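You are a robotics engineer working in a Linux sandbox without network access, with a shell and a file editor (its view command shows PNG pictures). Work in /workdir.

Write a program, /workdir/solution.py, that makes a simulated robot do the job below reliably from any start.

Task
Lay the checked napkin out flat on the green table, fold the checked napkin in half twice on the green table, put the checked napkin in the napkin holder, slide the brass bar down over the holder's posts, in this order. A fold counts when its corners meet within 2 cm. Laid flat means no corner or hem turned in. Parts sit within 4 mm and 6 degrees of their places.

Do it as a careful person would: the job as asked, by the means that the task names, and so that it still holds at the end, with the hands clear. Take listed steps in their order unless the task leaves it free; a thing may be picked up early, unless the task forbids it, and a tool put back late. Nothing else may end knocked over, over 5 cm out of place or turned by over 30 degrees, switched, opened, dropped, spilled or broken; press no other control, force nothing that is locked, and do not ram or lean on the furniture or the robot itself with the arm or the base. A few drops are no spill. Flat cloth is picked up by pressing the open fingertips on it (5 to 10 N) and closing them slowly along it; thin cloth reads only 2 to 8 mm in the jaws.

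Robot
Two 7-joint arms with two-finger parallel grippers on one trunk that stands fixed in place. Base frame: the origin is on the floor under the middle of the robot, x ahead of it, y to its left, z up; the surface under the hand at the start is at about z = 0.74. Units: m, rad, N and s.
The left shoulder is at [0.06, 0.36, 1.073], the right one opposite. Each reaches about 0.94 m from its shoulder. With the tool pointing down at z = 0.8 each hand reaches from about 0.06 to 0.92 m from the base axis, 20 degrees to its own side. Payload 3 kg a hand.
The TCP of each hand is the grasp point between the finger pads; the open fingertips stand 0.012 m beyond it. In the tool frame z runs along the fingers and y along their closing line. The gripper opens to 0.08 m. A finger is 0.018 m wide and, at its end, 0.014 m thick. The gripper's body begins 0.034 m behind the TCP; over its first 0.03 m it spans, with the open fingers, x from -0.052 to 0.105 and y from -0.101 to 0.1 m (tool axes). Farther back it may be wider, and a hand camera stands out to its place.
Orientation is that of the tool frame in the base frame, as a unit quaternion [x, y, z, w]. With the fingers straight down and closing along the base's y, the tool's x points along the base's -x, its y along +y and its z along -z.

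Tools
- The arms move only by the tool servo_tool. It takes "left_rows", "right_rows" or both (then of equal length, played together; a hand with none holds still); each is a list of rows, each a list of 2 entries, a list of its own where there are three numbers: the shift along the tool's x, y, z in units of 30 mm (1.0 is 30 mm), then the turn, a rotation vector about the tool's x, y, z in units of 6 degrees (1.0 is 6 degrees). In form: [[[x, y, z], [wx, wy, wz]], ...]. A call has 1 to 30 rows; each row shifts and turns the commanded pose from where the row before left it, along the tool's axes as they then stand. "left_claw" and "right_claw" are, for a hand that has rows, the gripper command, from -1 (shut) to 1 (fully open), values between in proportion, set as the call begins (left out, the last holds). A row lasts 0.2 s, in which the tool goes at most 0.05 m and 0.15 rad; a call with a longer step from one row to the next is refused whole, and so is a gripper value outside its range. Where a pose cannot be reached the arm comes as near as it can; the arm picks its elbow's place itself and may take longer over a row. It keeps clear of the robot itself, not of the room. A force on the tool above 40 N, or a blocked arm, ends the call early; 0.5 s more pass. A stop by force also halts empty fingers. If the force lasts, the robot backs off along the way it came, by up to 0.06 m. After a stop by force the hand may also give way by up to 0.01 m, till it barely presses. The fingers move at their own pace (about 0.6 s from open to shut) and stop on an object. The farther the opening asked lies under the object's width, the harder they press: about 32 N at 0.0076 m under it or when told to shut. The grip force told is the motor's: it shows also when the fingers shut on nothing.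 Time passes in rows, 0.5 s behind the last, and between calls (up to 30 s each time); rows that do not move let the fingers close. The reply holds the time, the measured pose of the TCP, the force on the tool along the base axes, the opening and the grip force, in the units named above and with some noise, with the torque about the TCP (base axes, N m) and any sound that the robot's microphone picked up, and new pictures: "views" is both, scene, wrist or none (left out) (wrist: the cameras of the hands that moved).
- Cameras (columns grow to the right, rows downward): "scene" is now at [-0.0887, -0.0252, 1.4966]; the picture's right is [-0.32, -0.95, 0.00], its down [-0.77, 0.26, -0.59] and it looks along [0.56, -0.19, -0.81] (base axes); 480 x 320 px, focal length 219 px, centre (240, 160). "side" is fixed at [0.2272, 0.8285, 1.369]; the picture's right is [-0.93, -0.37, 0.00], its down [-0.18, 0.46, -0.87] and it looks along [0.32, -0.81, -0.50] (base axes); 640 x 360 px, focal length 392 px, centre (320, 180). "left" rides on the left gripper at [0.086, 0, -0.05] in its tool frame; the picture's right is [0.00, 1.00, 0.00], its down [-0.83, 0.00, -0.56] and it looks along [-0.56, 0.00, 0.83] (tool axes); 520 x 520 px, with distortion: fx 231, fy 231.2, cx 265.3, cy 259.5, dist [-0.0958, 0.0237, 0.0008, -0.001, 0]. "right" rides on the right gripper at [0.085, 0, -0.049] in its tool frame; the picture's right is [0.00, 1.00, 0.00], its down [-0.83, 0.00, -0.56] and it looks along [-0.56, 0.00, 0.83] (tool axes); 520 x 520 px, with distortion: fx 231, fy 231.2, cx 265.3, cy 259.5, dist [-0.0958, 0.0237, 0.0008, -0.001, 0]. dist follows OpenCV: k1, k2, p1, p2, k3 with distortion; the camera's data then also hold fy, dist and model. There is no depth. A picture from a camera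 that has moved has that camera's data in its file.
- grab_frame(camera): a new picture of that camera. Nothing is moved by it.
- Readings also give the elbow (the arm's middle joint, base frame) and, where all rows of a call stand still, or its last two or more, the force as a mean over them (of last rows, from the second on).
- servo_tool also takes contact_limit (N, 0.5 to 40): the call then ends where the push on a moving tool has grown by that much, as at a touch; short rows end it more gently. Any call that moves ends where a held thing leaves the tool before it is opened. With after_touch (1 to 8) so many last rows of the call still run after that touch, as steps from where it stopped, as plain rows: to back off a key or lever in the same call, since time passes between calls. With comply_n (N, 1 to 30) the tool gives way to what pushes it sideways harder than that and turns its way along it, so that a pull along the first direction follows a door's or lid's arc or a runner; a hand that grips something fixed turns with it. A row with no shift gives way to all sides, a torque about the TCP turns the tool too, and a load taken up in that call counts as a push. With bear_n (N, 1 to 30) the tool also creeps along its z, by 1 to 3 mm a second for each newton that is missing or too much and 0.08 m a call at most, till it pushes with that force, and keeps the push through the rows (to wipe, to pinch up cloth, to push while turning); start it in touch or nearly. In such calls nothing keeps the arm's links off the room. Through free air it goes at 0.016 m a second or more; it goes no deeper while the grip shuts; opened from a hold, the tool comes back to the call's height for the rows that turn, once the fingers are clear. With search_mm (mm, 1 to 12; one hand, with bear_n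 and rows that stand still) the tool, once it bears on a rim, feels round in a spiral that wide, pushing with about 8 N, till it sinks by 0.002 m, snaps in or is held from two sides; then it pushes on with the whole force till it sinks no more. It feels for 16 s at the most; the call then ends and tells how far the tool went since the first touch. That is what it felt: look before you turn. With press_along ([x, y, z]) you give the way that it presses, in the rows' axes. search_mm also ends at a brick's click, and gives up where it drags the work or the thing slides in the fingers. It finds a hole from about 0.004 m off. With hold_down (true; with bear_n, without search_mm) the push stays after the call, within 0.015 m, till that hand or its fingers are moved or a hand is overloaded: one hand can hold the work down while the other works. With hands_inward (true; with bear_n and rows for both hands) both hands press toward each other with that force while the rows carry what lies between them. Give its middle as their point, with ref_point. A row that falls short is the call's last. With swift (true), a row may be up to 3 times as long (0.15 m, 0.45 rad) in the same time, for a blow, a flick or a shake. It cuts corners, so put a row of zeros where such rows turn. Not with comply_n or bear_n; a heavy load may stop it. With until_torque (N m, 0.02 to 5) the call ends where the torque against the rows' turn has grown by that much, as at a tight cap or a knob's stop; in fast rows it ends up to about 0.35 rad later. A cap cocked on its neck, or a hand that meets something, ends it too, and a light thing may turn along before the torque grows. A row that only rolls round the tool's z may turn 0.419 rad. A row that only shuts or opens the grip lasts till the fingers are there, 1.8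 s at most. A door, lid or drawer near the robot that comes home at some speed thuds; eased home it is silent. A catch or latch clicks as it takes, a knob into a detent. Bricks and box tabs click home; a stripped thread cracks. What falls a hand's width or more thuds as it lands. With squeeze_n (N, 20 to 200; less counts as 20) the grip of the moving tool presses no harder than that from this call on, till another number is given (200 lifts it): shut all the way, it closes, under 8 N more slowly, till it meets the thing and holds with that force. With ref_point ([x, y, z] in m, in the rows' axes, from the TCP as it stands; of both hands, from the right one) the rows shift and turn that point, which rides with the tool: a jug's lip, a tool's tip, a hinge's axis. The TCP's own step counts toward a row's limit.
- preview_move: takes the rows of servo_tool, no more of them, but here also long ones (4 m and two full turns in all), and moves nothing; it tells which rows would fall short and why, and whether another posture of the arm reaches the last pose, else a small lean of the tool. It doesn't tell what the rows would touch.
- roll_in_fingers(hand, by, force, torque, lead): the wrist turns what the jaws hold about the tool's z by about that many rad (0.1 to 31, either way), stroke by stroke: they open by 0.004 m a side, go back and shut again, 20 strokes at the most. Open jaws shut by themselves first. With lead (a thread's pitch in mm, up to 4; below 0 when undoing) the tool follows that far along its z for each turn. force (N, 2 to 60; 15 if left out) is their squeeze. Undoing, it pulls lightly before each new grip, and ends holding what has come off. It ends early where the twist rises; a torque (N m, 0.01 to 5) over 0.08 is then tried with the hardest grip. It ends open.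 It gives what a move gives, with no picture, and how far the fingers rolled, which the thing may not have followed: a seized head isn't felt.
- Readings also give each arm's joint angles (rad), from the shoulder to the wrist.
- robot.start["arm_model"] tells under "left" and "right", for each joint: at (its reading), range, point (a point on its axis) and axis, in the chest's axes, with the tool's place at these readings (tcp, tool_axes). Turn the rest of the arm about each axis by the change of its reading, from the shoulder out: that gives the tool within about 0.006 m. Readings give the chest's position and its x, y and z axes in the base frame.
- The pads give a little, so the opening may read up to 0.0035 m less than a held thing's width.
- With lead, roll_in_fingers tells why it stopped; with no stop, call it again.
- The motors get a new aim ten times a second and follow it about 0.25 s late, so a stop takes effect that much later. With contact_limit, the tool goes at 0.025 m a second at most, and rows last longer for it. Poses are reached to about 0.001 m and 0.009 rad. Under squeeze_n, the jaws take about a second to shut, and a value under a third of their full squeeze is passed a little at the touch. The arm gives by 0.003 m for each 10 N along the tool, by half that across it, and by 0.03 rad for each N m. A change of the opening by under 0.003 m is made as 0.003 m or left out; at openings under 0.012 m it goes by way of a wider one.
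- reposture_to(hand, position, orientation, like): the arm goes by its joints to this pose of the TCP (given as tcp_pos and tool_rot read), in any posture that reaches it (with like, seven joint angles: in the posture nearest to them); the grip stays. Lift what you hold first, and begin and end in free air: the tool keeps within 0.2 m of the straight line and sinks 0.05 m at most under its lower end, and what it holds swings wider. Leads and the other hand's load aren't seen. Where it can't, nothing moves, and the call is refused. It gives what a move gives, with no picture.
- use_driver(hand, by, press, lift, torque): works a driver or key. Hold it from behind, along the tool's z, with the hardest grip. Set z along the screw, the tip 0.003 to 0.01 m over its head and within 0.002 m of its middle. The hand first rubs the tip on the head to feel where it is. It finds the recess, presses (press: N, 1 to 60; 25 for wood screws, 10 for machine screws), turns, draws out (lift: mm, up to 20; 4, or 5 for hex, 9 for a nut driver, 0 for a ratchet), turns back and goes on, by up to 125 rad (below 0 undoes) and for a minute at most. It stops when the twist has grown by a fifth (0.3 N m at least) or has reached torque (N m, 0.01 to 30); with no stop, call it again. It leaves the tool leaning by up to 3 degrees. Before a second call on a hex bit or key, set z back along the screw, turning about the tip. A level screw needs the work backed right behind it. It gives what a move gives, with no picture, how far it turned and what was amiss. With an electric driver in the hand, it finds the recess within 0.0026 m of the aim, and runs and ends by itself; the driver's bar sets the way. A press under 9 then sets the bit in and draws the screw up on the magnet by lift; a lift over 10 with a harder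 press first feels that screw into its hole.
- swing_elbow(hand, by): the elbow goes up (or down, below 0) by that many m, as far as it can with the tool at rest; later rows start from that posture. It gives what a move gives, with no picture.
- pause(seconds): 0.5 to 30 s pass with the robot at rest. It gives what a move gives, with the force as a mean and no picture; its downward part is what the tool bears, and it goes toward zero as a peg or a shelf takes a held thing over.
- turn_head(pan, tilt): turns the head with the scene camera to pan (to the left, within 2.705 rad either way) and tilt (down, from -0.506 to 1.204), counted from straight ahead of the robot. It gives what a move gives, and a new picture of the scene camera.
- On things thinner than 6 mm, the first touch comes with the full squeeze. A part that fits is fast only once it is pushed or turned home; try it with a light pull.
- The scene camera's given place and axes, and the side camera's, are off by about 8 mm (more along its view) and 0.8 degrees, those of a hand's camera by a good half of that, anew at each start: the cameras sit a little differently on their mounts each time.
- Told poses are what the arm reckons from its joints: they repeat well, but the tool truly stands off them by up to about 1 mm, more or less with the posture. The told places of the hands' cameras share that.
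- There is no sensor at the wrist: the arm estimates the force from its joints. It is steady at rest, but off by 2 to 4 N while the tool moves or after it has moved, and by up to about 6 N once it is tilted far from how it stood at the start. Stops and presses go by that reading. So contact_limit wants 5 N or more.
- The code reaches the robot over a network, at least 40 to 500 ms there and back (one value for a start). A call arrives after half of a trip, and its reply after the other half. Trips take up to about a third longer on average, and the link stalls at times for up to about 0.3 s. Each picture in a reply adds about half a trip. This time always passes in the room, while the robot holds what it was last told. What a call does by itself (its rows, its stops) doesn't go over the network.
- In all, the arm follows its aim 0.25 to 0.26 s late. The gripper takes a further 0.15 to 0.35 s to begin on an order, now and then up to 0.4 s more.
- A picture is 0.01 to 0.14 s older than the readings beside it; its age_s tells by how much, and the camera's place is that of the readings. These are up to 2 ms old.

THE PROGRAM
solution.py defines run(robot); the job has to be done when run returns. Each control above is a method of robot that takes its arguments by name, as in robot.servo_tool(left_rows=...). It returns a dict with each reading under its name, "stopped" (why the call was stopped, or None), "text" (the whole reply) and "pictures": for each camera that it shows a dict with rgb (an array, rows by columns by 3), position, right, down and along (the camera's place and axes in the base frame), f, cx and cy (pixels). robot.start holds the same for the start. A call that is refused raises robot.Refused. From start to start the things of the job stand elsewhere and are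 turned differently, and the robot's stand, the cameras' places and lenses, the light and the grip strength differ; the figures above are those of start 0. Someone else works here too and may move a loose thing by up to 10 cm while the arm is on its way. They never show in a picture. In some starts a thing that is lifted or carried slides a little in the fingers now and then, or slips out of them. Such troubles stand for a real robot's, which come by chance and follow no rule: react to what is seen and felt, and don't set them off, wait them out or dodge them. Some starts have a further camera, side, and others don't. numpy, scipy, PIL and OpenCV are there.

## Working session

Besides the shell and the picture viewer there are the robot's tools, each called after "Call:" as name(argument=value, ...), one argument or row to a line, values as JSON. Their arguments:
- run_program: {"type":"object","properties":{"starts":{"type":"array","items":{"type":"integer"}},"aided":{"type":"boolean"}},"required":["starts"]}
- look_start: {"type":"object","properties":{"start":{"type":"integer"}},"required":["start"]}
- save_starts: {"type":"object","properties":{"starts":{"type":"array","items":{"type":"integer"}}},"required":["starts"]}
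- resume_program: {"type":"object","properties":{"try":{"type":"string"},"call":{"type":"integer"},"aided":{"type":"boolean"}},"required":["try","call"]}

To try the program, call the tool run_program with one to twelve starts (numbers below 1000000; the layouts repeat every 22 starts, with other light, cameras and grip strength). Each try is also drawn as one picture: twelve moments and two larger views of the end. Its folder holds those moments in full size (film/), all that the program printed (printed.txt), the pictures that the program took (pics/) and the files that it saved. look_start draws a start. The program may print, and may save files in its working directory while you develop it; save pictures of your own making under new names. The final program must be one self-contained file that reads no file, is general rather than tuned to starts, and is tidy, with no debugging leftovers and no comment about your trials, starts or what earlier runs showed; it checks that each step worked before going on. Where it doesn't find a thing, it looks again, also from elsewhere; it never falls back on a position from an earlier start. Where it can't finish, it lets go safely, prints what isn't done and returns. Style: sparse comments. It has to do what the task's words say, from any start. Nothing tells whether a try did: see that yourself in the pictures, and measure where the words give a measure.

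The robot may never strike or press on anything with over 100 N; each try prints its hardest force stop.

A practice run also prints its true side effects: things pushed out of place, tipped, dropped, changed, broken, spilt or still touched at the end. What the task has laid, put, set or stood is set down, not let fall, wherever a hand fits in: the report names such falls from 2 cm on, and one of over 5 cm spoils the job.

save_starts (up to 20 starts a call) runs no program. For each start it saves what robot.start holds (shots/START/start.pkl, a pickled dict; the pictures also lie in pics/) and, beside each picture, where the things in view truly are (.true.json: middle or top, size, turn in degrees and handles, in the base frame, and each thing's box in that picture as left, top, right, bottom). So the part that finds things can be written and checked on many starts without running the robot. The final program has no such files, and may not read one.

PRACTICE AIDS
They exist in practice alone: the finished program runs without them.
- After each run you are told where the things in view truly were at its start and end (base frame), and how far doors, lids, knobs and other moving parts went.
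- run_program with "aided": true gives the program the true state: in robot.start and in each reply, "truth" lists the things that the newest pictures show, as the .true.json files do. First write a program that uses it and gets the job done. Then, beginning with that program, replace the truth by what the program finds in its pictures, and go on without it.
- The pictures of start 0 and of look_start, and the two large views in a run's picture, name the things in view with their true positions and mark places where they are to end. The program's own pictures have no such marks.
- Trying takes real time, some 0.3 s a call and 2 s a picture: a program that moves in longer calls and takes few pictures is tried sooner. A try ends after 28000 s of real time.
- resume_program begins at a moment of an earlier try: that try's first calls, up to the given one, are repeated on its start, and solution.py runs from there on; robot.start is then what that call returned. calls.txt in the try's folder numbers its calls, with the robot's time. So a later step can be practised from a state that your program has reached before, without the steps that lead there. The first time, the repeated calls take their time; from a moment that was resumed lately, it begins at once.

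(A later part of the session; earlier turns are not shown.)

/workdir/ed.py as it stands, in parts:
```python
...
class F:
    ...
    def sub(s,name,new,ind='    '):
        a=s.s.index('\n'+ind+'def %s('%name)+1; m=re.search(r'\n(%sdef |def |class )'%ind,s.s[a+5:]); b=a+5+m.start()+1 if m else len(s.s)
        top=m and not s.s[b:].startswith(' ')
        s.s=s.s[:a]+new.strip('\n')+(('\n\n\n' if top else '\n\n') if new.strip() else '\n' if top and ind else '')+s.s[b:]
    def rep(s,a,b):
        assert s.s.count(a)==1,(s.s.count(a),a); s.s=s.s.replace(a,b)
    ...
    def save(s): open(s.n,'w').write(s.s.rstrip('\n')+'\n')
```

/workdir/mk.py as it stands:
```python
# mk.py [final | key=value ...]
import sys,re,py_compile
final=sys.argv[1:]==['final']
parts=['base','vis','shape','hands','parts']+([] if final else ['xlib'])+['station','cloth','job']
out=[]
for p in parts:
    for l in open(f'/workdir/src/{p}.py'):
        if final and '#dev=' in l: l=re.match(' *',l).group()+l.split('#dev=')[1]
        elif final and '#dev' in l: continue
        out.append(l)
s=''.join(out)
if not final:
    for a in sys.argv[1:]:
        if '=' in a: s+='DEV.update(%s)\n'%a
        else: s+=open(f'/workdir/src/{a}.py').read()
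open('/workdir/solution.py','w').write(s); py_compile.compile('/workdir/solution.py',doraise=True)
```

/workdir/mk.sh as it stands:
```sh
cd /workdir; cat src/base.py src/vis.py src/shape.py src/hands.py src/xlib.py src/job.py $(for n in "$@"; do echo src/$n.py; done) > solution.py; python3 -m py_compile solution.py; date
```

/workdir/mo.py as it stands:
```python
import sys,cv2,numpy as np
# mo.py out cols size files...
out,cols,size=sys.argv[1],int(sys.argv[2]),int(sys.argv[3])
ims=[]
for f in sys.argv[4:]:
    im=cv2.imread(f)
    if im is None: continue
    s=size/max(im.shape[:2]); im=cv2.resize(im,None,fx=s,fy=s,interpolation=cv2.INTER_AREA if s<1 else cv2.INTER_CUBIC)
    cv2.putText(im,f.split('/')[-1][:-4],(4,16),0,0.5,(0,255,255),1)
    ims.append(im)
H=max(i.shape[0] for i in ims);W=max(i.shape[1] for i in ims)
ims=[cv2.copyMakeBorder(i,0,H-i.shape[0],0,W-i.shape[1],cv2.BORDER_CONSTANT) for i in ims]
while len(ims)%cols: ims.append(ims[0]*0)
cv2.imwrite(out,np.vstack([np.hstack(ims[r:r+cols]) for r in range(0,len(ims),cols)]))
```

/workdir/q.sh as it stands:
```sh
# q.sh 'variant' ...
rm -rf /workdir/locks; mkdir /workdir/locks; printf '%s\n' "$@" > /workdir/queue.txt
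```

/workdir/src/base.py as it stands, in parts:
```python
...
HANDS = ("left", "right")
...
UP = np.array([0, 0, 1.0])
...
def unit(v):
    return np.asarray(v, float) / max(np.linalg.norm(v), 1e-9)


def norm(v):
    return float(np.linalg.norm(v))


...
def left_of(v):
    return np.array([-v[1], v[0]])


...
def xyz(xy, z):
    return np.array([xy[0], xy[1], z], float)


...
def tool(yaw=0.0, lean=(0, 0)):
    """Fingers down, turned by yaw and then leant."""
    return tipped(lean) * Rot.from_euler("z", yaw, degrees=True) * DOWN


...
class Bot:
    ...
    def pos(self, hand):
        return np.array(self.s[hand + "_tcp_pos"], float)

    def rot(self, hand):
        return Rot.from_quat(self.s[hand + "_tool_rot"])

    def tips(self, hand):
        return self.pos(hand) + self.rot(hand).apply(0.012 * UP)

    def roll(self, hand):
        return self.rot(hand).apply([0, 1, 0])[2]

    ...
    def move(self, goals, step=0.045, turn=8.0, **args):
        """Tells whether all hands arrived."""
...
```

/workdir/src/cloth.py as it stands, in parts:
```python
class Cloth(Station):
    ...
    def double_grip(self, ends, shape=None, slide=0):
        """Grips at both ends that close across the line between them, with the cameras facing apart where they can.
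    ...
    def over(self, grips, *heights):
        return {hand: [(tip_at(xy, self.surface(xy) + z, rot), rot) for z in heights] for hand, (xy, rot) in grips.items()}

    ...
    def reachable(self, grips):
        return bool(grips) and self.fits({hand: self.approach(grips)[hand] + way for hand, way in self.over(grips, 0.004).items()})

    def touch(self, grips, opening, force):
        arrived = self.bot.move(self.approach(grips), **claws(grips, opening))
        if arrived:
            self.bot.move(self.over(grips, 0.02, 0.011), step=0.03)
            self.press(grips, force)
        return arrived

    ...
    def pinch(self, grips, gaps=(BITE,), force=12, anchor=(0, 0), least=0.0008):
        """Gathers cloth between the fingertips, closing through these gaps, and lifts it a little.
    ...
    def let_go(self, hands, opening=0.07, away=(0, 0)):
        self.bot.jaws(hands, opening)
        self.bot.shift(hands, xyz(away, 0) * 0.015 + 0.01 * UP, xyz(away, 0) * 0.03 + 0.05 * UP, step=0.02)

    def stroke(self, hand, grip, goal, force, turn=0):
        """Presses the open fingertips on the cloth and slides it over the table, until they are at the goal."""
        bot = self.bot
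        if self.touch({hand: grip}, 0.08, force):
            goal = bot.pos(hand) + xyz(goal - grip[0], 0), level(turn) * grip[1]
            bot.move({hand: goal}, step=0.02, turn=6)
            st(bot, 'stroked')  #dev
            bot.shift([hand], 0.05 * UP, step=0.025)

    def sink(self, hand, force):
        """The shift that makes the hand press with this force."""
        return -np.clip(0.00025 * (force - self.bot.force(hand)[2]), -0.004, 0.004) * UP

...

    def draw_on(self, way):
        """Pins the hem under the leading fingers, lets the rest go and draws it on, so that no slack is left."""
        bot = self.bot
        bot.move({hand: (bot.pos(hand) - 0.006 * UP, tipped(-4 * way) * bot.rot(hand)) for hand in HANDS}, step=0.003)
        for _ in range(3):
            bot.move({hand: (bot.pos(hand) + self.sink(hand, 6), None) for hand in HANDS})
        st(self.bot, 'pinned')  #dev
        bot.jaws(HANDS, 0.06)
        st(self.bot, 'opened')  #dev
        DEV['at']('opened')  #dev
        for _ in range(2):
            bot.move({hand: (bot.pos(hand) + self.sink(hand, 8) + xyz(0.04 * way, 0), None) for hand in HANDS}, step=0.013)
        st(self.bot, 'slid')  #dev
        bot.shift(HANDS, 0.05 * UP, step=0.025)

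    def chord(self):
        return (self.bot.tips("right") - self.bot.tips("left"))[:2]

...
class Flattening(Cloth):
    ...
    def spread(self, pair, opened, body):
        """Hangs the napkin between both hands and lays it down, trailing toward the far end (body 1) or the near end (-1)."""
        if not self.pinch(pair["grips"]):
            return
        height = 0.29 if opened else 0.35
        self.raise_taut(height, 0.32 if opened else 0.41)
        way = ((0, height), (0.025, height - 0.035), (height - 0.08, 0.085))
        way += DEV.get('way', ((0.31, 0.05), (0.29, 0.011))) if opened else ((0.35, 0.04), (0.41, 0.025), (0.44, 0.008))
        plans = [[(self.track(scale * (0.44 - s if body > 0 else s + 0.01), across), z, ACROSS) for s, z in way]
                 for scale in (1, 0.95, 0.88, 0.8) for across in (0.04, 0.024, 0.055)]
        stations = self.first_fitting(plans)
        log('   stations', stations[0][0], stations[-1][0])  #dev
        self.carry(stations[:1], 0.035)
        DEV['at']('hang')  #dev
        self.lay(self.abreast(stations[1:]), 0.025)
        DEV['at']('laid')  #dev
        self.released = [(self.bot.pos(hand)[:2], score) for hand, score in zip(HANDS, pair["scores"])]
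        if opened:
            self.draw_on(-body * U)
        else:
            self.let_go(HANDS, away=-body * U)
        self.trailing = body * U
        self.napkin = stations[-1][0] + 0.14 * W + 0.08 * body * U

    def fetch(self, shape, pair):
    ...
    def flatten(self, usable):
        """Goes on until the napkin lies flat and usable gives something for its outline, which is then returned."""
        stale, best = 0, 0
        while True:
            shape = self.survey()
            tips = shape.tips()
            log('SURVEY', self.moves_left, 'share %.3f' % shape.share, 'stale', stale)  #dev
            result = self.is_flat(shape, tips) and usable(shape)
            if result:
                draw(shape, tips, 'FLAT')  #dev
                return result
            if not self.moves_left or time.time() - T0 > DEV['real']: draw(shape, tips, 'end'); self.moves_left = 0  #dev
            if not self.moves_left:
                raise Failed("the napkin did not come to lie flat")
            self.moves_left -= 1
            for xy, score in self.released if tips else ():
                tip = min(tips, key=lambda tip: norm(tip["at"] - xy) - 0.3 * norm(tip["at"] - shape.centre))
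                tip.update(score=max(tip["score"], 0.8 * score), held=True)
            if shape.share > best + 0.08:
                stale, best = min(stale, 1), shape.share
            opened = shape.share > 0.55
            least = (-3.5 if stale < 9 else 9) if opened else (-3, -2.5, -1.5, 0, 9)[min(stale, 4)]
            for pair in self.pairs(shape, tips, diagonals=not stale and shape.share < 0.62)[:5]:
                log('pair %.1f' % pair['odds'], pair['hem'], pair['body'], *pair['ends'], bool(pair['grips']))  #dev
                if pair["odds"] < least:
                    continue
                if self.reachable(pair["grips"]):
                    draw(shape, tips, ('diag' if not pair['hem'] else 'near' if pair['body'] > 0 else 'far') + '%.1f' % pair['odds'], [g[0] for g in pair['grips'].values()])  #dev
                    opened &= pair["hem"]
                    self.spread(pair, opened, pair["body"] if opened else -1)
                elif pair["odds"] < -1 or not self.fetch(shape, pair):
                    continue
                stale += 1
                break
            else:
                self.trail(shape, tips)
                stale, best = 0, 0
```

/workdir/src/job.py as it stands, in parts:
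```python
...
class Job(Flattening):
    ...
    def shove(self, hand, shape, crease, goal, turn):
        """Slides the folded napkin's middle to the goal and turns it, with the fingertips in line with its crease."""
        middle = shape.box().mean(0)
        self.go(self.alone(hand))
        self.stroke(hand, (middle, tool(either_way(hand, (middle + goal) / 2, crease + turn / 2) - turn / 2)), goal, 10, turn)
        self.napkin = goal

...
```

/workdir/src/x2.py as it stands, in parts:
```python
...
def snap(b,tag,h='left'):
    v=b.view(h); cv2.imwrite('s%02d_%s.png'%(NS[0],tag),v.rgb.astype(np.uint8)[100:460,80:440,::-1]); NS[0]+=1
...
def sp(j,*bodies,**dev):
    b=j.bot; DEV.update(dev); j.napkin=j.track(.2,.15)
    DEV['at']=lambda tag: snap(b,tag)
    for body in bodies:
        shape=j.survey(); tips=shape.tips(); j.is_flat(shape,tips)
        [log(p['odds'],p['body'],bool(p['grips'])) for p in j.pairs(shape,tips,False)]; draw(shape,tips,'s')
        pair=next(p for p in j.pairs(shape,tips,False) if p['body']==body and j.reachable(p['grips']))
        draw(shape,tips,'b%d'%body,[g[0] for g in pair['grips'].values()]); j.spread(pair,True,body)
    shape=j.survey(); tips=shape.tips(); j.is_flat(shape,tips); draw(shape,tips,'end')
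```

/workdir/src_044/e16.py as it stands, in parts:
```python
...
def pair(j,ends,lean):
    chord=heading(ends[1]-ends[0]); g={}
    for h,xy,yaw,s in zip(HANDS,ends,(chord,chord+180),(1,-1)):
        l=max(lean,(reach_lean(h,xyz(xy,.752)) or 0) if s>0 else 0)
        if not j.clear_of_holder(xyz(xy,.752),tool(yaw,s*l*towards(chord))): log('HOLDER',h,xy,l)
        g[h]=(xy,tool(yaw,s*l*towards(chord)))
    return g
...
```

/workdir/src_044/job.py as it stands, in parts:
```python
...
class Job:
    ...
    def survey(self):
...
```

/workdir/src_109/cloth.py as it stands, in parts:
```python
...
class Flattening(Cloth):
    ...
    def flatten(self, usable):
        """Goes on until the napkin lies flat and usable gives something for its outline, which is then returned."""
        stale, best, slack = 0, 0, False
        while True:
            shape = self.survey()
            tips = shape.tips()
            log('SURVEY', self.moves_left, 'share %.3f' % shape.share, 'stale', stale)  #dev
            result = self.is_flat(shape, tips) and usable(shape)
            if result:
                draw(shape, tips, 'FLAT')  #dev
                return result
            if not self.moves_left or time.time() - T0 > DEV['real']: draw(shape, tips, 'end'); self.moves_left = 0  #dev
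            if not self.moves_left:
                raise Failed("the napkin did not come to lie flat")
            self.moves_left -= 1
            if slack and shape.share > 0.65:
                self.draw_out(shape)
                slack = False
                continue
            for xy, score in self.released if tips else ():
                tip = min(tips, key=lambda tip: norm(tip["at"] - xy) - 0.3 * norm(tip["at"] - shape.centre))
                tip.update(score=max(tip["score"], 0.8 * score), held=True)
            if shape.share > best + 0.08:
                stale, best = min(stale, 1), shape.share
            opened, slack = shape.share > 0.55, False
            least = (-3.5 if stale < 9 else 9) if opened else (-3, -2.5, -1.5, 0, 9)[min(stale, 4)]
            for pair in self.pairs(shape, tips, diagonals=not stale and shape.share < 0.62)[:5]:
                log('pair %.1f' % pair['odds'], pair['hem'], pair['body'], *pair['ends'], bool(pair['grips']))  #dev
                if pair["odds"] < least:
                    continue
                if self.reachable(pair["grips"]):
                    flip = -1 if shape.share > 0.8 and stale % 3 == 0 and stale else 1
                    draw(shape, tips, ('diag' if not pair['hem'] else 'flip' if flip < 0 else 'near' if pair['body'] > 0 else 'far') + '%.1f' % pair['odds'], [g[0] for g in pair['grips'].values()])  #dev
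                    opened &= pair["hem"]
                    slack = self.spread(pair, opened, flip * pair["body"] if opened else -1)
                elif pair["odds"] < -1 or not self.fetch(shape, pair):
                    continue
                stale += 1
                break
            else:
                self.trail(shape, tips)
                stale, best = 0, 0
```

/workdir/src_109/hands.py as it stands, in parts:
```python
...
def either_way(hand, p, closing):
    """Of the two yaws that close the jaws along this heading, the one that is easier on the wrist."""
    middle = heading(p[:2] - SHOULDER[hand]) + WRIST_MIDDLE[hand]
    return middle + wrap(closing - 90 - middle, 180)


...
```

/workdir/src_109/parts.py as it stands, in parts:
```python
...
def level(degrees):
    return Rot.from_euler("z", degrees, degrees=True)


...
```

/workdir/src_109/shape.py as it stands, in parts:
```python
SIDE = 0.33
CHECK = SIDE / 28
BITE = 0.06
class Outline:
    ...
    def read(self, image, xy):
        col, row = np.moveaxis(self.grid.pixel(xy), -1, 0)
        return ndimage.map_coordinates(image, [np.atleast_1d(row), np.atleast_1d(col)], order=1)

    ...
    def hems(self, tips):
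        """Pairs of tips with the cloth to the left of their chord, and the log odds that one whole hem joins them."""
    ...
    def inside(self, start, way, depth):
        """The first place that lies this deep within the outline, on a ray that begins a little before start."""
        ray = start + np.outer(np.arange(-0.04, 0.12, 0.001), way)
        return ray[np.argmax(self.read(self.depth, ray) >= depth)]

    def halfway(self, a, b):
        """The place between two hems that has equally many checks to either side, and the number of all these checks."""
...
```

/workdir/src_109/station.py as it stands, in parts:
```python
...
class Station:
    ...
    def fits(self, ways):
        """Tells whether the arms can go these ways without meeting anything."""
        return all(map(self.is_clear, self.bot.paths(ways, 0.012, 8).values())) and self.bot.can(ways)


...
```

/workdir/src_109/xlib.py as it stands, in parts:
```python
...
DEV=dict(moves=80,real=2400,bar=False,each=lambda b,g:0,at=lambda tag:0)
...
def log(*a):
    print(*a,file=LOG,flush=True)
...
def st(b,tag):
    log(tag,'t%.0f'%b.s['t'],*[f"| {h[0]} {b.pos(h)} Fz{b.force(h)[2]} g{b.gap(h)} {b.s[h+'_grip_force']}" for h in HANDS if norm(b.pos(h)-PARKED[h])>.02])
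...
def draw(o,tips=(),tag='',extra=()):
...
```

View /workdir/v/a.png

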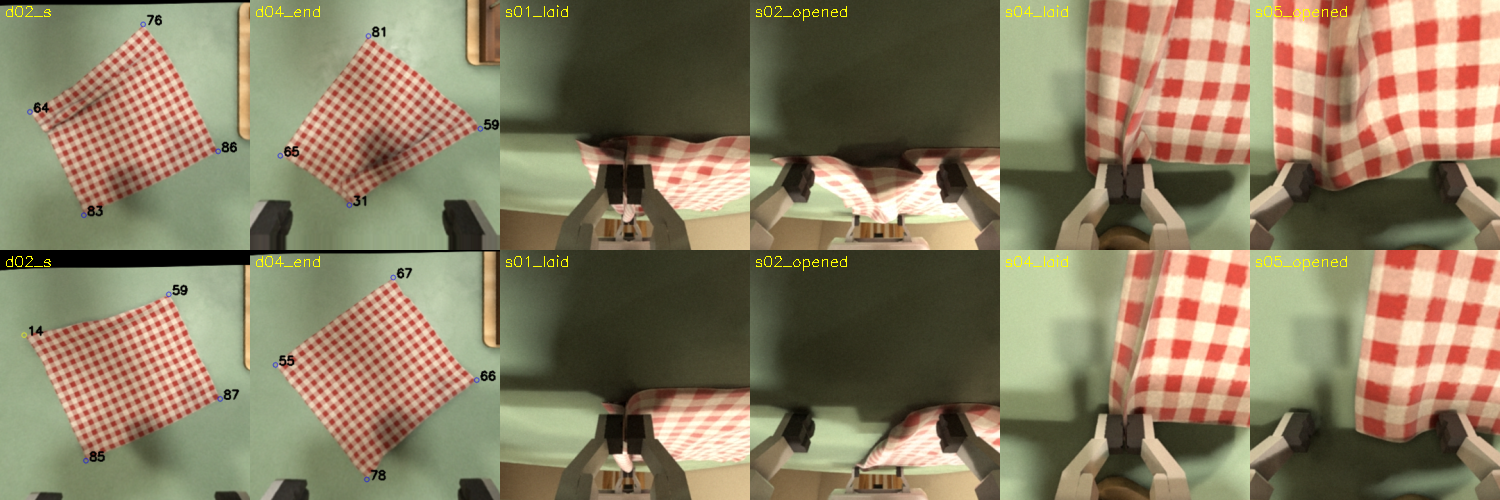

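```bash
cd /workdir; cat ed.py; python3 - <<'E'
import re
p='src/cloth.py'; s=open(p).read()
a=s.index('    def draw_on('); b=s.index('    def chord(')
s=s[:a]+s[b:]
a=s.index('    def stroke('); b=s.index('    def sink(')
s=s[:a]+'''    def stroke(self, grips, opening, shift, turn=0):
        """Presses the fingertips on the cloth and slides it over the table."""
        bot = self.bot
        if self.touch(grips, opening, 10):
            bot.move({hand: (bot.pos(hand) + xyz(shift, 0), level(turn) * bot.rot(hand)) for hand in grips}, step=0.02, turn=6)
            st(bot, 'stroked')  #dev
            DEV['at']('stroked')  #dev
            bot.shift(grips, 0.05 * UP, step=0.025)

'''+s[b:]
s=s.replace('''        if not self.pinch(pair["grips"]):
            return
        height = 0.29''','''        if not self.pinch(pair["grips"]):
            return False
        height = 0.29''')
s=s.replace("DEV.get('way', ((0.31, 0.05), (0.29, 0.011)))","DEV.get('way', ((0.34, 0.05), (0.3, 0.011)))")
s=s.replace('''        if opened:
            self.draw_on(-body * U)
        else:
            self.let_go(HANDS, away=-body * U)
        self.trailing = body * U
        self.napkin = stations[-1][0] + 0.14 * W + 0.08 * body * U
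''','''        self.let_go(HANDS, 0.06, away=body * U if opened else -body * U)
        self.trailing = body * U
        self.napkin = stations[-1][0] + 0.14 * W + 0.08 * body * U
        return opened

    def draw_out(self, shape):
        """Draws the napkin on by the hem that was let go last, which pulls out the pleat that the grips have left."""
        near, corners = self.trailing @ U > 0, self.corners(shape)
        left, right = corners[:2] if near else corners[:1:-1]
        across = unit(right - left)
        ends = [shape.inside(p, self.trailing, 0) + 0.003 * self.trailing for p in (left + 0.035 * across, right - 0.035 * across)]
        draw(shape, [], 'drag', ends)  #dev
        for distance in (0.12, 0.1, 0.08, 0.06):
            shift = -distance * self.trailing
            goals = self.double_grip([xy + shift for xy in ends])
            grips = goals and {hand: (xy - shift, rot) for hand, (xy, rot) in goals.items()}
            if self.reachable(grips) and self.fits(self.over(goals, 0.004)):
                log('   drag', distance)  #dev
                self.stroke(grips, 0.004, shift)
                self.napkin, self.released = shape.centre + 0.5 * shift, []
                return
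''')
s=s.replace("stale, best = 0, 0\n        while True:","stale, best, slack = 0, 0, False\n        while True:")
s=s.replace('''            for xy, score in self.released if tips else ():''','''            if slack and shape.share > 0.65:
                self.draw_out(shape)
                slack = False
                continue
            for xy, score in self.released if tips else ():''')
s=s.replace("opened = shape.share > 0.55\n","opened, slack = shape.share > 0.55, False\n")
s=s.replace('''                    self.spread(pair, opened,''','''                    slack = self.spread(pair, opened,''')
open(p,'w').write(s)
p='src/job.py'; s=open(p).read()
s=s.replace('''        self.stroke(hand, (middle, tool(either_way(hand, (middle + goal) / 2, crease + turn / 2) - turn / 2)), goal, 10, turn)''','''        rot = tool(either_way(hand, (middle + goal) / 2, crease + turn / 2) - turn / 2)
        self.stroke({hand: (middle, rot)}, 0.08, goal - middle, turn)''')
open(p,'w').write(s)
p='src/x2.py'; s=open(p).read()
s=s.replace('''j.spread(pair,True,body)
''','''j.spread(pair,True,body)
        j.draw_out(j.survey())
''').replace("DEV['at']=lambda tag: snap(b,tag)\n    for body","DEV['at']=lambda tag: tag!='hang' and snap(b,tag)\n    for body")
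open(p,'w').write(s)
E
python3 mk.py x2 guard; sh q.sh 'sp(j,1,-1,1,-1)'
```

```text
import re
class F:
    def __init__(s,n): s.n='/workdir/src/%s.py'%n; s.s=open(s.n).read()
    def sub(s,name,new,ind='    '):
        a=s.s.index('\n'+ind+'def %s('%name)+1; m=re.search(r'\n(%sdef |def |class )'%ind,s.s[a+5:]); b=a+5+m.start()+1 if m else len(s.s)
        top=m and not s.s[b:].startswith(' ')
        s.s=s.s[:a]+new.strip('\n')+(('\n\n\n' if top else '\n\n') if new.strip() else '\n' if top and ind else '')+s.s[b:]
    def rep(s,a,b):
        assert s.s.count(a)==1,(s.s.count(a),a); s.s=s.s.replace(a,b)
    def add(s,new): s.s=s.s.rstrip('\n')+'\n\n'+new.strip('\n')+'\n'
    def save(s): open(s.n,'w').write(s.s.rstrip('\n')+'\n')
```

Call:
resume_program(
  try="024_start2",
  call=215,
  aided=true,
)

```text
start 2: the program ran to its end; ended at 714 s after 128 calls; force stops 0; side effects: none; picture: runs/115_start2/film.png
truly, at the start (base frame, m): checked napkin middle [0.547, -0.731, 0.76], its own corners [[0.65, -0.701, 0.741], [0.567, -0.777, 0.741], [0.573, -0.781, 0.778], [0.492, -0.62, 0.741]], 26% lying open; green table top [0.596, -0.3, 0.74], turned -90.0 degrees; napkin holder top [0.442, -0.02, 0.756], turned -90.0 degrees; brass bar middle [0.277, -0.02, 0.757], turned -90.0 degrees; napkin holder middle [0.442, -0.02, 0.784], turned -90.0 degrees; slim maple board middle [0.405, -0.02, 0.745], turned -90.0 degrees
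truly, at the end (base frame, m): checked napkin middle [0.604, -0.392, 0.744], its own corners [[0.59, -0.204, 0.741], [0.404, -0.322, 0.741], [0.577, -0.61, 0.741], [0.761, -0.475, 0.745]], 69% lying open; green table top [0.596, -0.3, 0.74], turned -90.0 degrees; napkin holder top [0.442, -0.02, 0.756], turned -90.0 degrees; brass bar middle [0.277, -0.02, 0.757], turned -90.0 degrees; napkin holder middle [0.442, -0.02, 0.784], turned -90.0 degrees
```

```bash
cd /workdir; grep -h -E "VARIANT|flat\?|K call|drag|stroked|!!|CRASH|Error" runs/115*/log.txt | cut -c1-210; python3 mo.py v/a.png 6 250 $(ls runs/115*/d*_drag.png runs/115*/d*_s.png runs/115*/d*_end.png runs/115*/s*.png)
```

```text
=== VARIANT sp(j,1,-1,1,-1)
     K call 2 real 3 [[0.625, -0.166, 0.741], [0.342, -0.332, 0.741], [0.496, -0.612, 0.741], [0.778, -0.461, 0.752]] 0.98 top 0.752
flat? [0.327 0.317 0.321 0.334] [0.458 0.46 ] 1.014 [4.779 4.59  2.155 2.699] [27.996 28.271 28.153 28.38 ]
     K call 21 real 74 [[0.584, -0.201, 0.741], [0.41, -0.343, 0.741], [0.586, -0.616, 0.743], [0.764, -0.48, 0.751]] 0.7 top 0.762
   drag 0.12
stroked t533 | l [ 0.315 -0.41   0.757] Fz10.4 g0.0042 1.4 | r [ 0.461 -0.651  0.756] Fz9.8 g0.0038 1.8
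     K call 35 real 105 [[0.487, -0.259, 0.741], [0.307, -0.404, 0.741], [0.483, -0.676, 0.741], [0.668, -0.538, 0.751]] 0.71 top 0.757
   !! 49 servo_tool 572.0 stopped in row 3 (right hand): the force on the tool changed by as much as was asked; the commanded pose now lies on the row's line, as far along as the tool got
     K call 57 real 182 [[0.557, -0.238, 0.749], [0.377, -0.364, 0.741], [0.546, -0.645, 0.741], [0.74, -0.503, 0.741]] 0.71 top 0.769
     K call 59 real 184 [[0.557, -0.238, 0.749], [0.377, -0.364, 0.741], [0.546, -0.645, 0.741], [0.74, -0.503, 0.741]] 0.71 top 0.769
   !! 73 servo_tool 617.3 stopped in row 4 (right hand): the force on the tool changed by as much as was asked; the commanded pose now lies on the row's line, as far along as the tool got
     K call 81 real 266 [[0.59, -0.191, 0.746], [0.395, -0.316, 0.741], [0.56, -0.599, 0.741], [0.758, -0.47, 0.746]] 0.72 top 0.771
   drag 0.12
stroked t651 | l [ 0.304 -0.405  0.756] Fz8.7 g0.0038 0.9 | r [ 0.441 -0.629  0.756] Fz7.3 g0.0038 0.0
   !! 91 servo_tool 655.7 left hand out of reach, approached as far as the arm can: row 2 (row 2: the arm would meet the other arm; short by 0.011 m and 0.0 rad)
   !! 92 servo_tool 656.6 left hand out of reach, approached as far as the arm can: row 1 (row 1: the arm would meet the other arm; short by 0.011 m and 0.0 rad)
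     K call 95 real 297 [[0.566, -0.203, 0.746], [0.292, -0.376, 0.741], [0.459, -0.66, 0.742], [0.739, -0.482, 0.746]] 0.99 top 0.749
flat? [0.326 0.326 0.33  0.33 ] [0.458 0.469] 1.027 [4.443 2.227 2.978 3.255] [28.27  28.401 28.072 28.543]
   !! 106 servo_tool 691.4 stopped in row 3 (right hand): the force on the tool changed by as much as was asked; the commanded pose now lies on the row's line, as far along as the tool got
     K call 114 real 368 [[0.59, -0.204, 0.741], [0.404, -0.322, 0.741], [0.577, -0.61, 0.741], [0.761, -0.475, 0.745]] 0.69 top 0.775
     K call 116 real 370 [[0.59, -0.204, 0.741], [0.404, -0.322, 0.741], [0.577, -0.61, 0.741], [0.761, -0.475, 0.745]] 0.69 top 0.775
```

View /workdir/v/a.png

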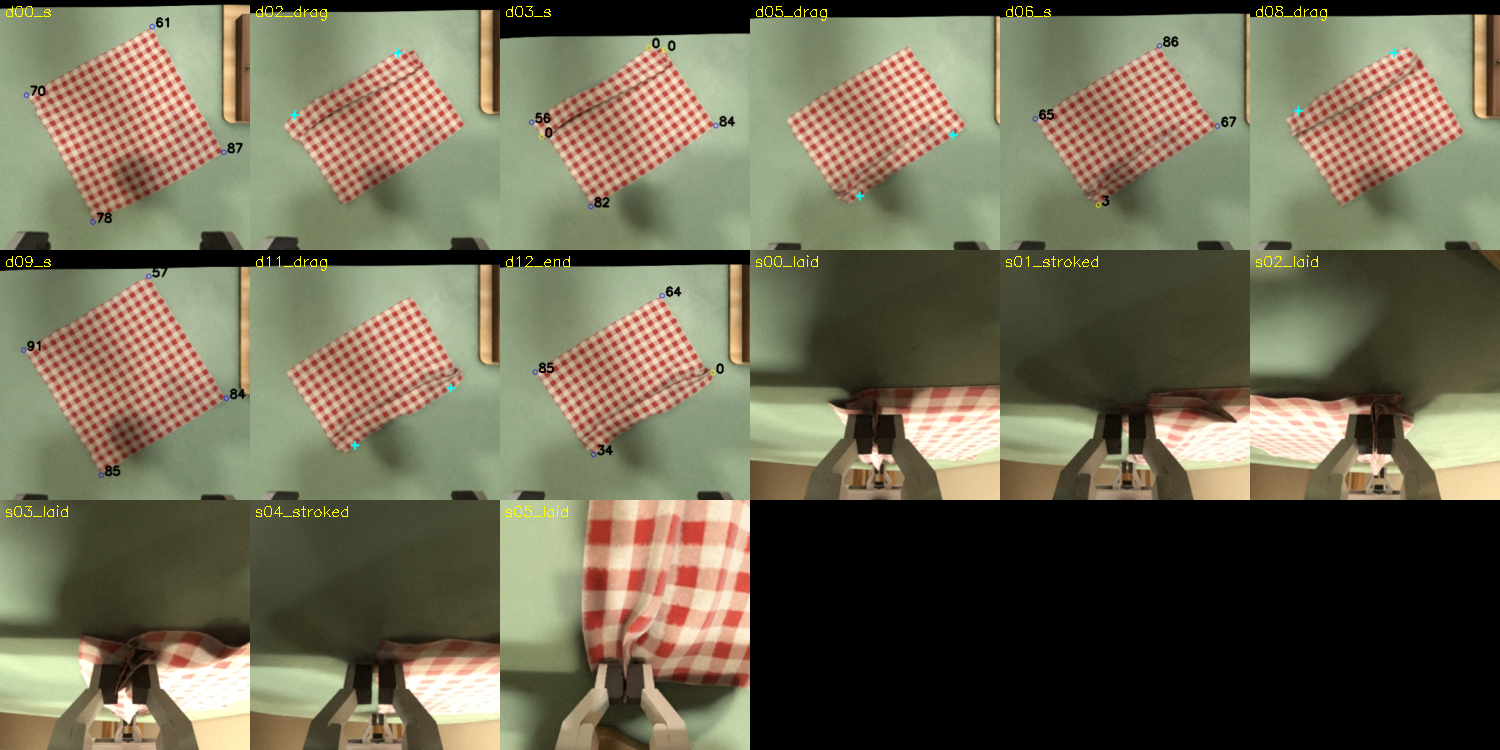

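```bash
cd /workdir; grep -h -E "PREVIEW|K call|span|stations|REPOST" runs/115*/log.txt | cut -c1-170 | sed 's/\[\[.*\]\]//'
```

```text
     K call 2 real 3  0.98 top 0.752
   span 0.317
   stations [ 0.694 -0.166] [ 0.434 -0.316]
     K call 21 real 74  0.7 top 0.762
REPOSTURE left [0.418 0.351 1.007] [0.42 0.35 1.01]
     K call 35 real 105  0.71 top 0.757
   span 0.292
   stations [ 0.328 -0.394] [ 0.557 -0.262]
     K call 57 real 182  0.71 top 0.769
     K call 59 real 184  0.71 top 0.769
   span 0.283
   stations [ 0.694 -0.166] [ 0.434 -0.316]
     K call 81 real 266  0.72 top 0.771
REPOSTURE left [ 0.304 -0.404  0.859] [0.42 0.35 1.01]
     K call 95 real 297  0.99 top 0.749
   span 0.290
   stations [ 0.322 -0.381] [ 0.581 -0.231]
     K call 114 real 368  0.69 top 0.775
     K call 116 real 370  0.69 top 0.775
```

```bash
cd /workdir; python3 - <<'E'
from ed import F
f=F('cloth')
f.rep("self.fits(self.over(goals, 0.004))","self.reachable(goals)")
f.rep("shape.inside(p, self.trailing, 0) + 0.003 * self.trailing for","shape.inside(p, self.trailing, 0) + DEV.get('pad', -0.005) * self.trailing for")
f.rep('''self.pinch(pair["grips"]):
            return False''','''self.pinch(pair["grips"], (DEV.get('bite', 0.045) if opened else BITE,)):
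            return False''')
f.rep("DEV.get('way', ((0.34, 0.05), (0.3, 0.011)))","DEV.get('way', ((0.34, 0.048), (0.315, 0.013)))")
f.save()
E
python3 mk.py x2 guard; sh q.sh 'sp(j,1,-1,1,-1)'
```

```text
(no output)
```

Call:
resume_program(
  try="024_start2",
  call=215,
  aided=true,
)

```text
start 2: the program ran to its end; ended at 734 s after 158 calls; force stops 0; side effects: none; picture: runs/116_start2/film.png
truly, at the start (base frame, m): checked napkin middle [0.547, -0.731, 0.76], its own corners [[0.65, -0.701, 0.741], [0.567, -0.777, 0.741], [0.573, -0.781, 0.778], [0.492, -0.62, 0.741]], 26% lying open; green table top [0.596, -0.3, 0.74], turned -90.0 degrees; napkin holder top [0.442, -0.02, 0.756], turned -90.0 degrees; brass bar middle [0.277, -0.02, 0.757], turned -90.0 degrees; napkin holder middle [0.442, -0.02, 0.784], turned -90.0 degrees; slim maple board middle [0.405, -0.02, 0.745], turned -90.0 degrees
truly, at the end (base frame, m): checked napkin middle [0.61, -0.384, 0.742], its own corners [[0.664, -0.159, 0.741], [0.395, -0.315, 0.741], [0.549, -0.605, 0.741], [0.828, -0.444, 0.747]], 96% lying open; green table top [0.596, -0.3, 0.74], turned -90.0 degrees; napkin holder top [0.442, -0.02, 0.756], turned -90.0 degrees; brass bar middle [0.277, -0.02, 0.757], turned -90.0 degrees; napkin holder middle [0.442, -0.02, 0.784], turned -90.0 degrees
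```

```bash
cd /workdir; cat > fl.sh <<'E'
r=$1; grep -h -E "VARIANT|flat\?|K call|drag|stroked|!!|CRASH|Error|PREVIEW" runs/$r*/log.txt | grep -v "by as much" | sed 's/\[\[.*\]\]//' | cut -c1-170; python3 mo.py v/a.png 6 250 $(ls runs/$r*/d*_drag.png runs/$r*/d*_s.png runs/$r*/d*_end.png | tail -n +2) $(ls runs/$r*/s*laid.png); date
E
sh fl.sh 116
```

```text
=== VARIANT sp(j,1,-1,1,-1)
     K call 2 real 6  0.98 top 0.752
flat? [0.325 0.319 0.321 0.334] [0.458 0.46 ] 1.014 [4.673 4.842 1.894 3.213] [28.011 28.282 28.179 28.364]
     K call 21 real 103  0.77 top 0.773
   PREVIEW left hand would fall short: row 7 (row 7: the arm would meet the other arm; short by 0.057 m and 0.017 rad; another posture of the
   PREVIEW left hand would fall short: row 7 (row 7: the arm would meet the other arm; short by 0.044 m and 0.017 rad; another posture of the
   PREVIEW left hand would fall short: row 7 (row 7: the arm would meet the other arm; short by 0.011 m and 0.0 rad; another posture of the a
   drag 0.06
stroked t532 | l [ 0.327 -0.388  0.757] Fz9.9 g0.0035 0.3 | r [ 0.469 -0.627  0.755] Fz9.9 g0.0042 1.5
     K call 33 real 144  0.9 top 0.762
flat? [0.298 0.325 0.311 0.335] [0.447 0.451] 0.945 [2.624 5.994 1.872 2.95 ] [28.245 28.194 28.201 25.757]
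     K call 53 real 264  0.77 top 0.773
   drag 0.06
stroked t600 | l [ 0.694 -0.167  0.757] Fz8.7 g0.0035 1.1 | r [ 0.834 -0.411  0.754] Fz9.3 g0.0042 1.3
     K call 65 real 302  0.83 top 0.772
     K call 83 real 408  0.8 top 0.77
   PREVIEW left hand would fall short: row 7, 8 (row 7: the arm would meet the other arm; short by 0.067 m and 0.035 rad; another posture of 
   PREVIEW left hand would fall short: row 7 (row 7: the arm would meet the other arm; short by 0.049 m and 0.017 rad; another posture of the
   PREVIEW left hand would fall short: row 7 (row 7: the arm would meet the other arm; short by 0.022 m and 0.0 rad; another posture of the a
   drag 0.06
stroked t662 | l [ 0.327 -0.392  0.756] Fz8.5 g0.0042 1.3 | r [ 0.465 -0.617  0.755] Fz8.3 g0.0035 1.3
     K call 95 real 438  0.96 top 0.756
flat? [0.309 0.324 0.311 0.335] [0.45  0.455] 1.005 [3.502 3.694 3.282 4.185] [27.964 28.26  28.339 28.31 ]
     K call 114 real 511  0.8 top 0.769
   drag 0.06
stroked t727 | l [ 0.687 -0.177  0.757] Fz11.1 g0.0049 1.2 | r [ 0.818 -0.41   0.754] Fz11.7 g0.0038 1.1
     K call 130 real 551  0.96 top 0.753
flat? [0.31  0.327 0.321 0.326] [0.451 0.458] 0.999 [6.724 4.369 2.181 4.259] [28.257 28.224 28.092 28.502]
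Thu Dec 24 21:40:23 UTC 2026
```

View /workdir/v/a.png

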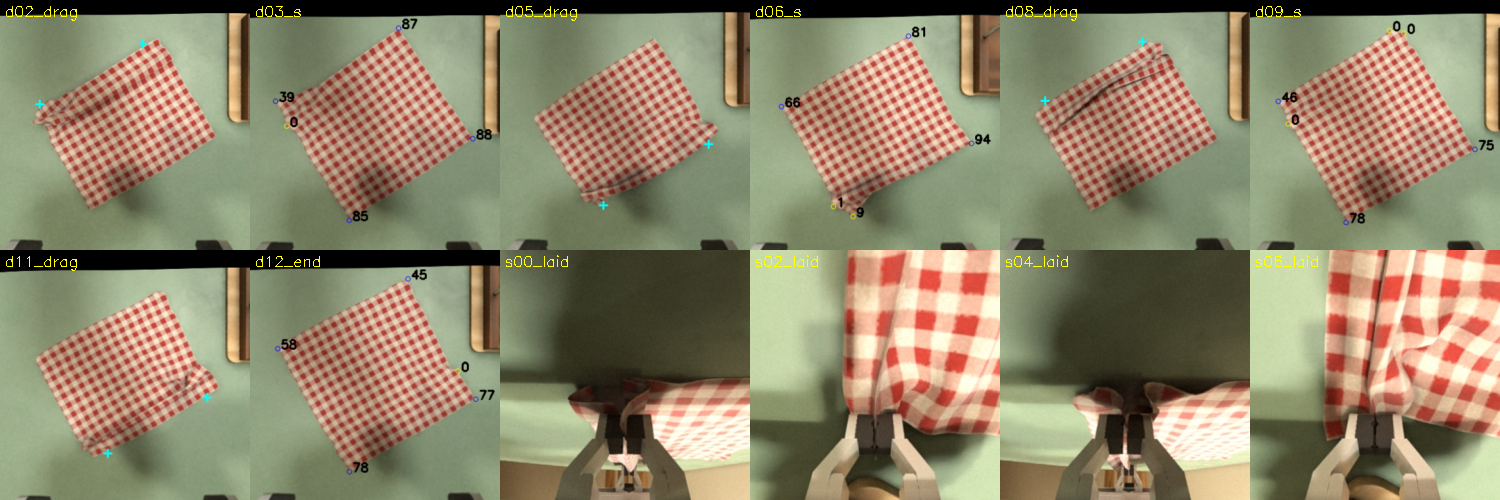

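```bash
cd /workdir; python3 - <<'E'
from ed import F
f=F('cloth')
f.sub('draw_out','''
    def draw_out(self, shape, way):
        """Draws the napkin this way along the track by its leading hem, which pulls out the pleat that the grips have left."""
        corners = self.corners(shape)
        left, right = corners[:2] if way @ U < 0 else corners[:1:-1]
        across = unit(right - left)
        ends = [shape.inside(p, -way, 0) + 0.005 * way for p in (left + 0.035 * across, right - 0.035 * across)]
        draw(shape, [], 'drag', ends)  #dev
        for distance in (0.11, 0.095, 0.08, 0.06, 0.04):
            goals = self.double_grip([xy + distance * way for xy in ends])
            grips = goals and {hand: (xy - distance * way, rot) for hand, (xy, rot) in goals.items()}
            if self.reachable(goals) and self.reachable(grips):
                log('   drag', distance)  #dev
                self.stroke(grips, 0.004, distance * way)
                self.napkin, self.released = shape.centre + 0.5 * distance * way, []
                return
''')
f.rep("DEV.get('way', ((0.34, 0.048), (0.315, 0.013)))","DEV.get('way', ((0.305, 0.052), (0.275, 0.013)))")
f.sub('is_flat','''
    def is_unfolded(self, shape):
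        """Tells whether all checks show along all four hems."""
        corners, counts = self.corners(shape), []
        for a, b in zip(corners, np.roll(corners, -1, 0)):
            along = unit(b - a)
            counts.append(shape.halfway(*(shape.inside(p + 0.03 * left_of(along), way, 0) for p, way in ((a, along), (b, -along))))[1])
        log('   counts', np.array(counts))  #dev
        return min(counts) > SIDE / CHECK - 0.6

    def is_flat(self, shape, tips):
        corners = self.corners(shape)
        sides = np.linalg.norm(corners - np.roll(corners, 1, 0), axis=1)
        diagonals = np.linalg.norm(corners[:2] - corners[2:], axis=1)
        sharp = [any(tip["blunt"] < 0.008 and norm(tip["at"] - corner) < 0.012 for tip in tips) for corner in corners]
        if shape.share > 0.9: log('flat?', sides, diagonals, '%.3f' % shape.share, np.array([min(tips, key=lambda t: norm(t['at'] - c))['blunt'] for c in corners]) * 1000, sharp)  #dev
        return (shape.share > 0.965 and sides.min() > SIDE - 0.016 and diagonals.min() > 1.414 * SIDE - 0.022
                and all(sharp) and self.is_unfolded(shape))
''')
f.rep("stale, best, slack = 0, 0, False","stale, best, draws = 0, 0, 0")
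f.rep('''            if slack and shape.share > 0.65:
                self.draw_out(shape)
                slack = False
                continue
''','''            if draws == 2 and shape.share > 0.62 or draws == 1 and shape.share > 0.85 and self.is_unfolded(shape):
                draws -= 1
                self.draw_out(shape, -self.trailing if draws else self.trailing)
                continue
''')
f.rep("opened, slack = shape.share > 0.55, False","opened, draws = shape.share > 0.55, 0")
f.rep("slack = self.spread(","draws = 2 * self.spread(")
f.save()
f=F('x2')
f.rep("        j.draw_out(j.survey())\n","""        j.draw_out(j.survey(),-j.trailing); shape=j.survey()
        if not j.is_flat(shape,shape.tips()) and j.is_unfolded(shape): j.draw_out(shape,j.trailing)
""")
f.save()
E
python3 mk.py x2 guard; sh q.sh 'sp(j,1,-1,1,-1)'
```

```text
(no output)
```

Call:
resume_program(
  try="024_start2",
  call=215,
  aided=true,
)

```text
start 2: the program ran to its end; ended at 723 s after 143 calls; force stops 0; side effects: none; picture: runs/117_start2/film.png
truly, at the start (base frame, m): checked napkin middle [0.547, -0.731, 0.76], its own corners [[0.65, -0.701, 0.741], [0.567, -0.777, 0.741], [0.573, -0.781, 0.778], [0.492, -0.62, 0.741]], 26% lying open; green table top [0.596, -0.3, 0.74], turned -90.0 degrees; napkin holder top [0.442, -0.02, 0.756], turned -90.0 degrees; brass bar middle [0.277, -0.02, 0.757], turned -90.0 degrees; napkin holder middle [0.442, -0.02, 0.784], turned -90.0 degrees; slim maple board middle [0.405, -0.02, 0.745], turned -90.0 degrees
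truly, at the end (base frame, m): checked napkin middle [0.595, -0.39, 0.744], its own corners [[0.619, -0.188, 0.744], [0.38, -0.319, 0.741], [0.555, -0.604, 0.741], [0.786, -0.443, 0.757]], 84% lying open; green table top [0.596, -0.3, 0.74], turned -90.0 degrees; napkin holder top [0.442, -0.02, 0.756], turned -90.0 degrees; brass bar middle [0.277, -0.02, 0.757], turned -90.0 degrees; napkin holder middle [0.442, -0.02, 0.784], turned -90.0 degrees
```

```bash
cd /workdir; sed -i 's/PREVIEW"/counts"/' fl.sh; sh fl.sh 117
```

```text
=== VARIANT sp(j,1,-1,1,-1)
     K call 2 real 6  0.98 top 0.752
flat? [0.325 0.319 0.321 0.334] [0.458 0.46 ] 1.014 [4.673 4.842 1.894 3.213] [True, True, True, True]
   counts [28.011 28.282 28.179 28.364]
     K call 20 real 96  0.76 top 0.776
   drag 0.11
stroked t530 | l [ 0.324 -0.395  0.756] Fz8.1 g0.0038 0.1 | r [ 0.451 -0.626  0.755] Fz7.2 g0.0035 1.3
     K call 31 real 144  0.95 top 0.757
flat? [0.327 0.313 0.325 0.334] [0.456 0.462] 0.999 [3.856 4.08  1.951 2.746] [True, True, True, True]
   counts [28.15  28.349 28.281 27.684]
     K call 33 real 147  0.95 top 0.757
flat? [0.326 0.311 0.326 0.334] [0.456 0.462] 0.996 [3.829 3.726 2.197 2.79 ] [True, True, True, True]
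     K call 52 real 267  0.72 top 0.77
     K call 54 real 271  0.72 top 0.77
   counts [28.347 22.789 28.244 22.184]
     K call 56 real 274  0.72 top 0.77
     K call 75 real 396  0.67 top 0.765
   drag 0.11
stroked t646 | l [ 0.334 -0.391  0.757] Fz6.5 g0.0032 0.3 | r [ 0.471 -0.632  0.756] Fz10.9 g0.0032 1.3
     K call 87 real 463  0.9 top 0.757
flat? [0.299 0.337 0.308 0.33 ] [0.443 0.458] 0.942 [2.873 4.072 1.801 3.269] [True, True, True, True]
   counts [28.257 26.934 28.247 25.764]
     K call 89 real 466  0.9 top 0.757
flat? [0.299 0.336 0.31  0.33 ] [0.444 0.459] 0.940 [2.228 3.539 1.458 3.139] [True, True, True, True]
     K call 107 real 534  0.76 top 0.771
   drag 0.04
stroked t714 | l [ 0.661 -0.2    0.757] Fz8.8 g0.0042 1.4 | r [ 0.771 -0.423  0.755] Fz7.7 g0.0042 0.9
     K call 120 real 560  0.84 top 0.771
   counts [28.304 25.282 26.19  24.802]
     K call 122 real 561  0.84 top 0.771
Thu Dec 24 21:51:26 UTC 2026
```

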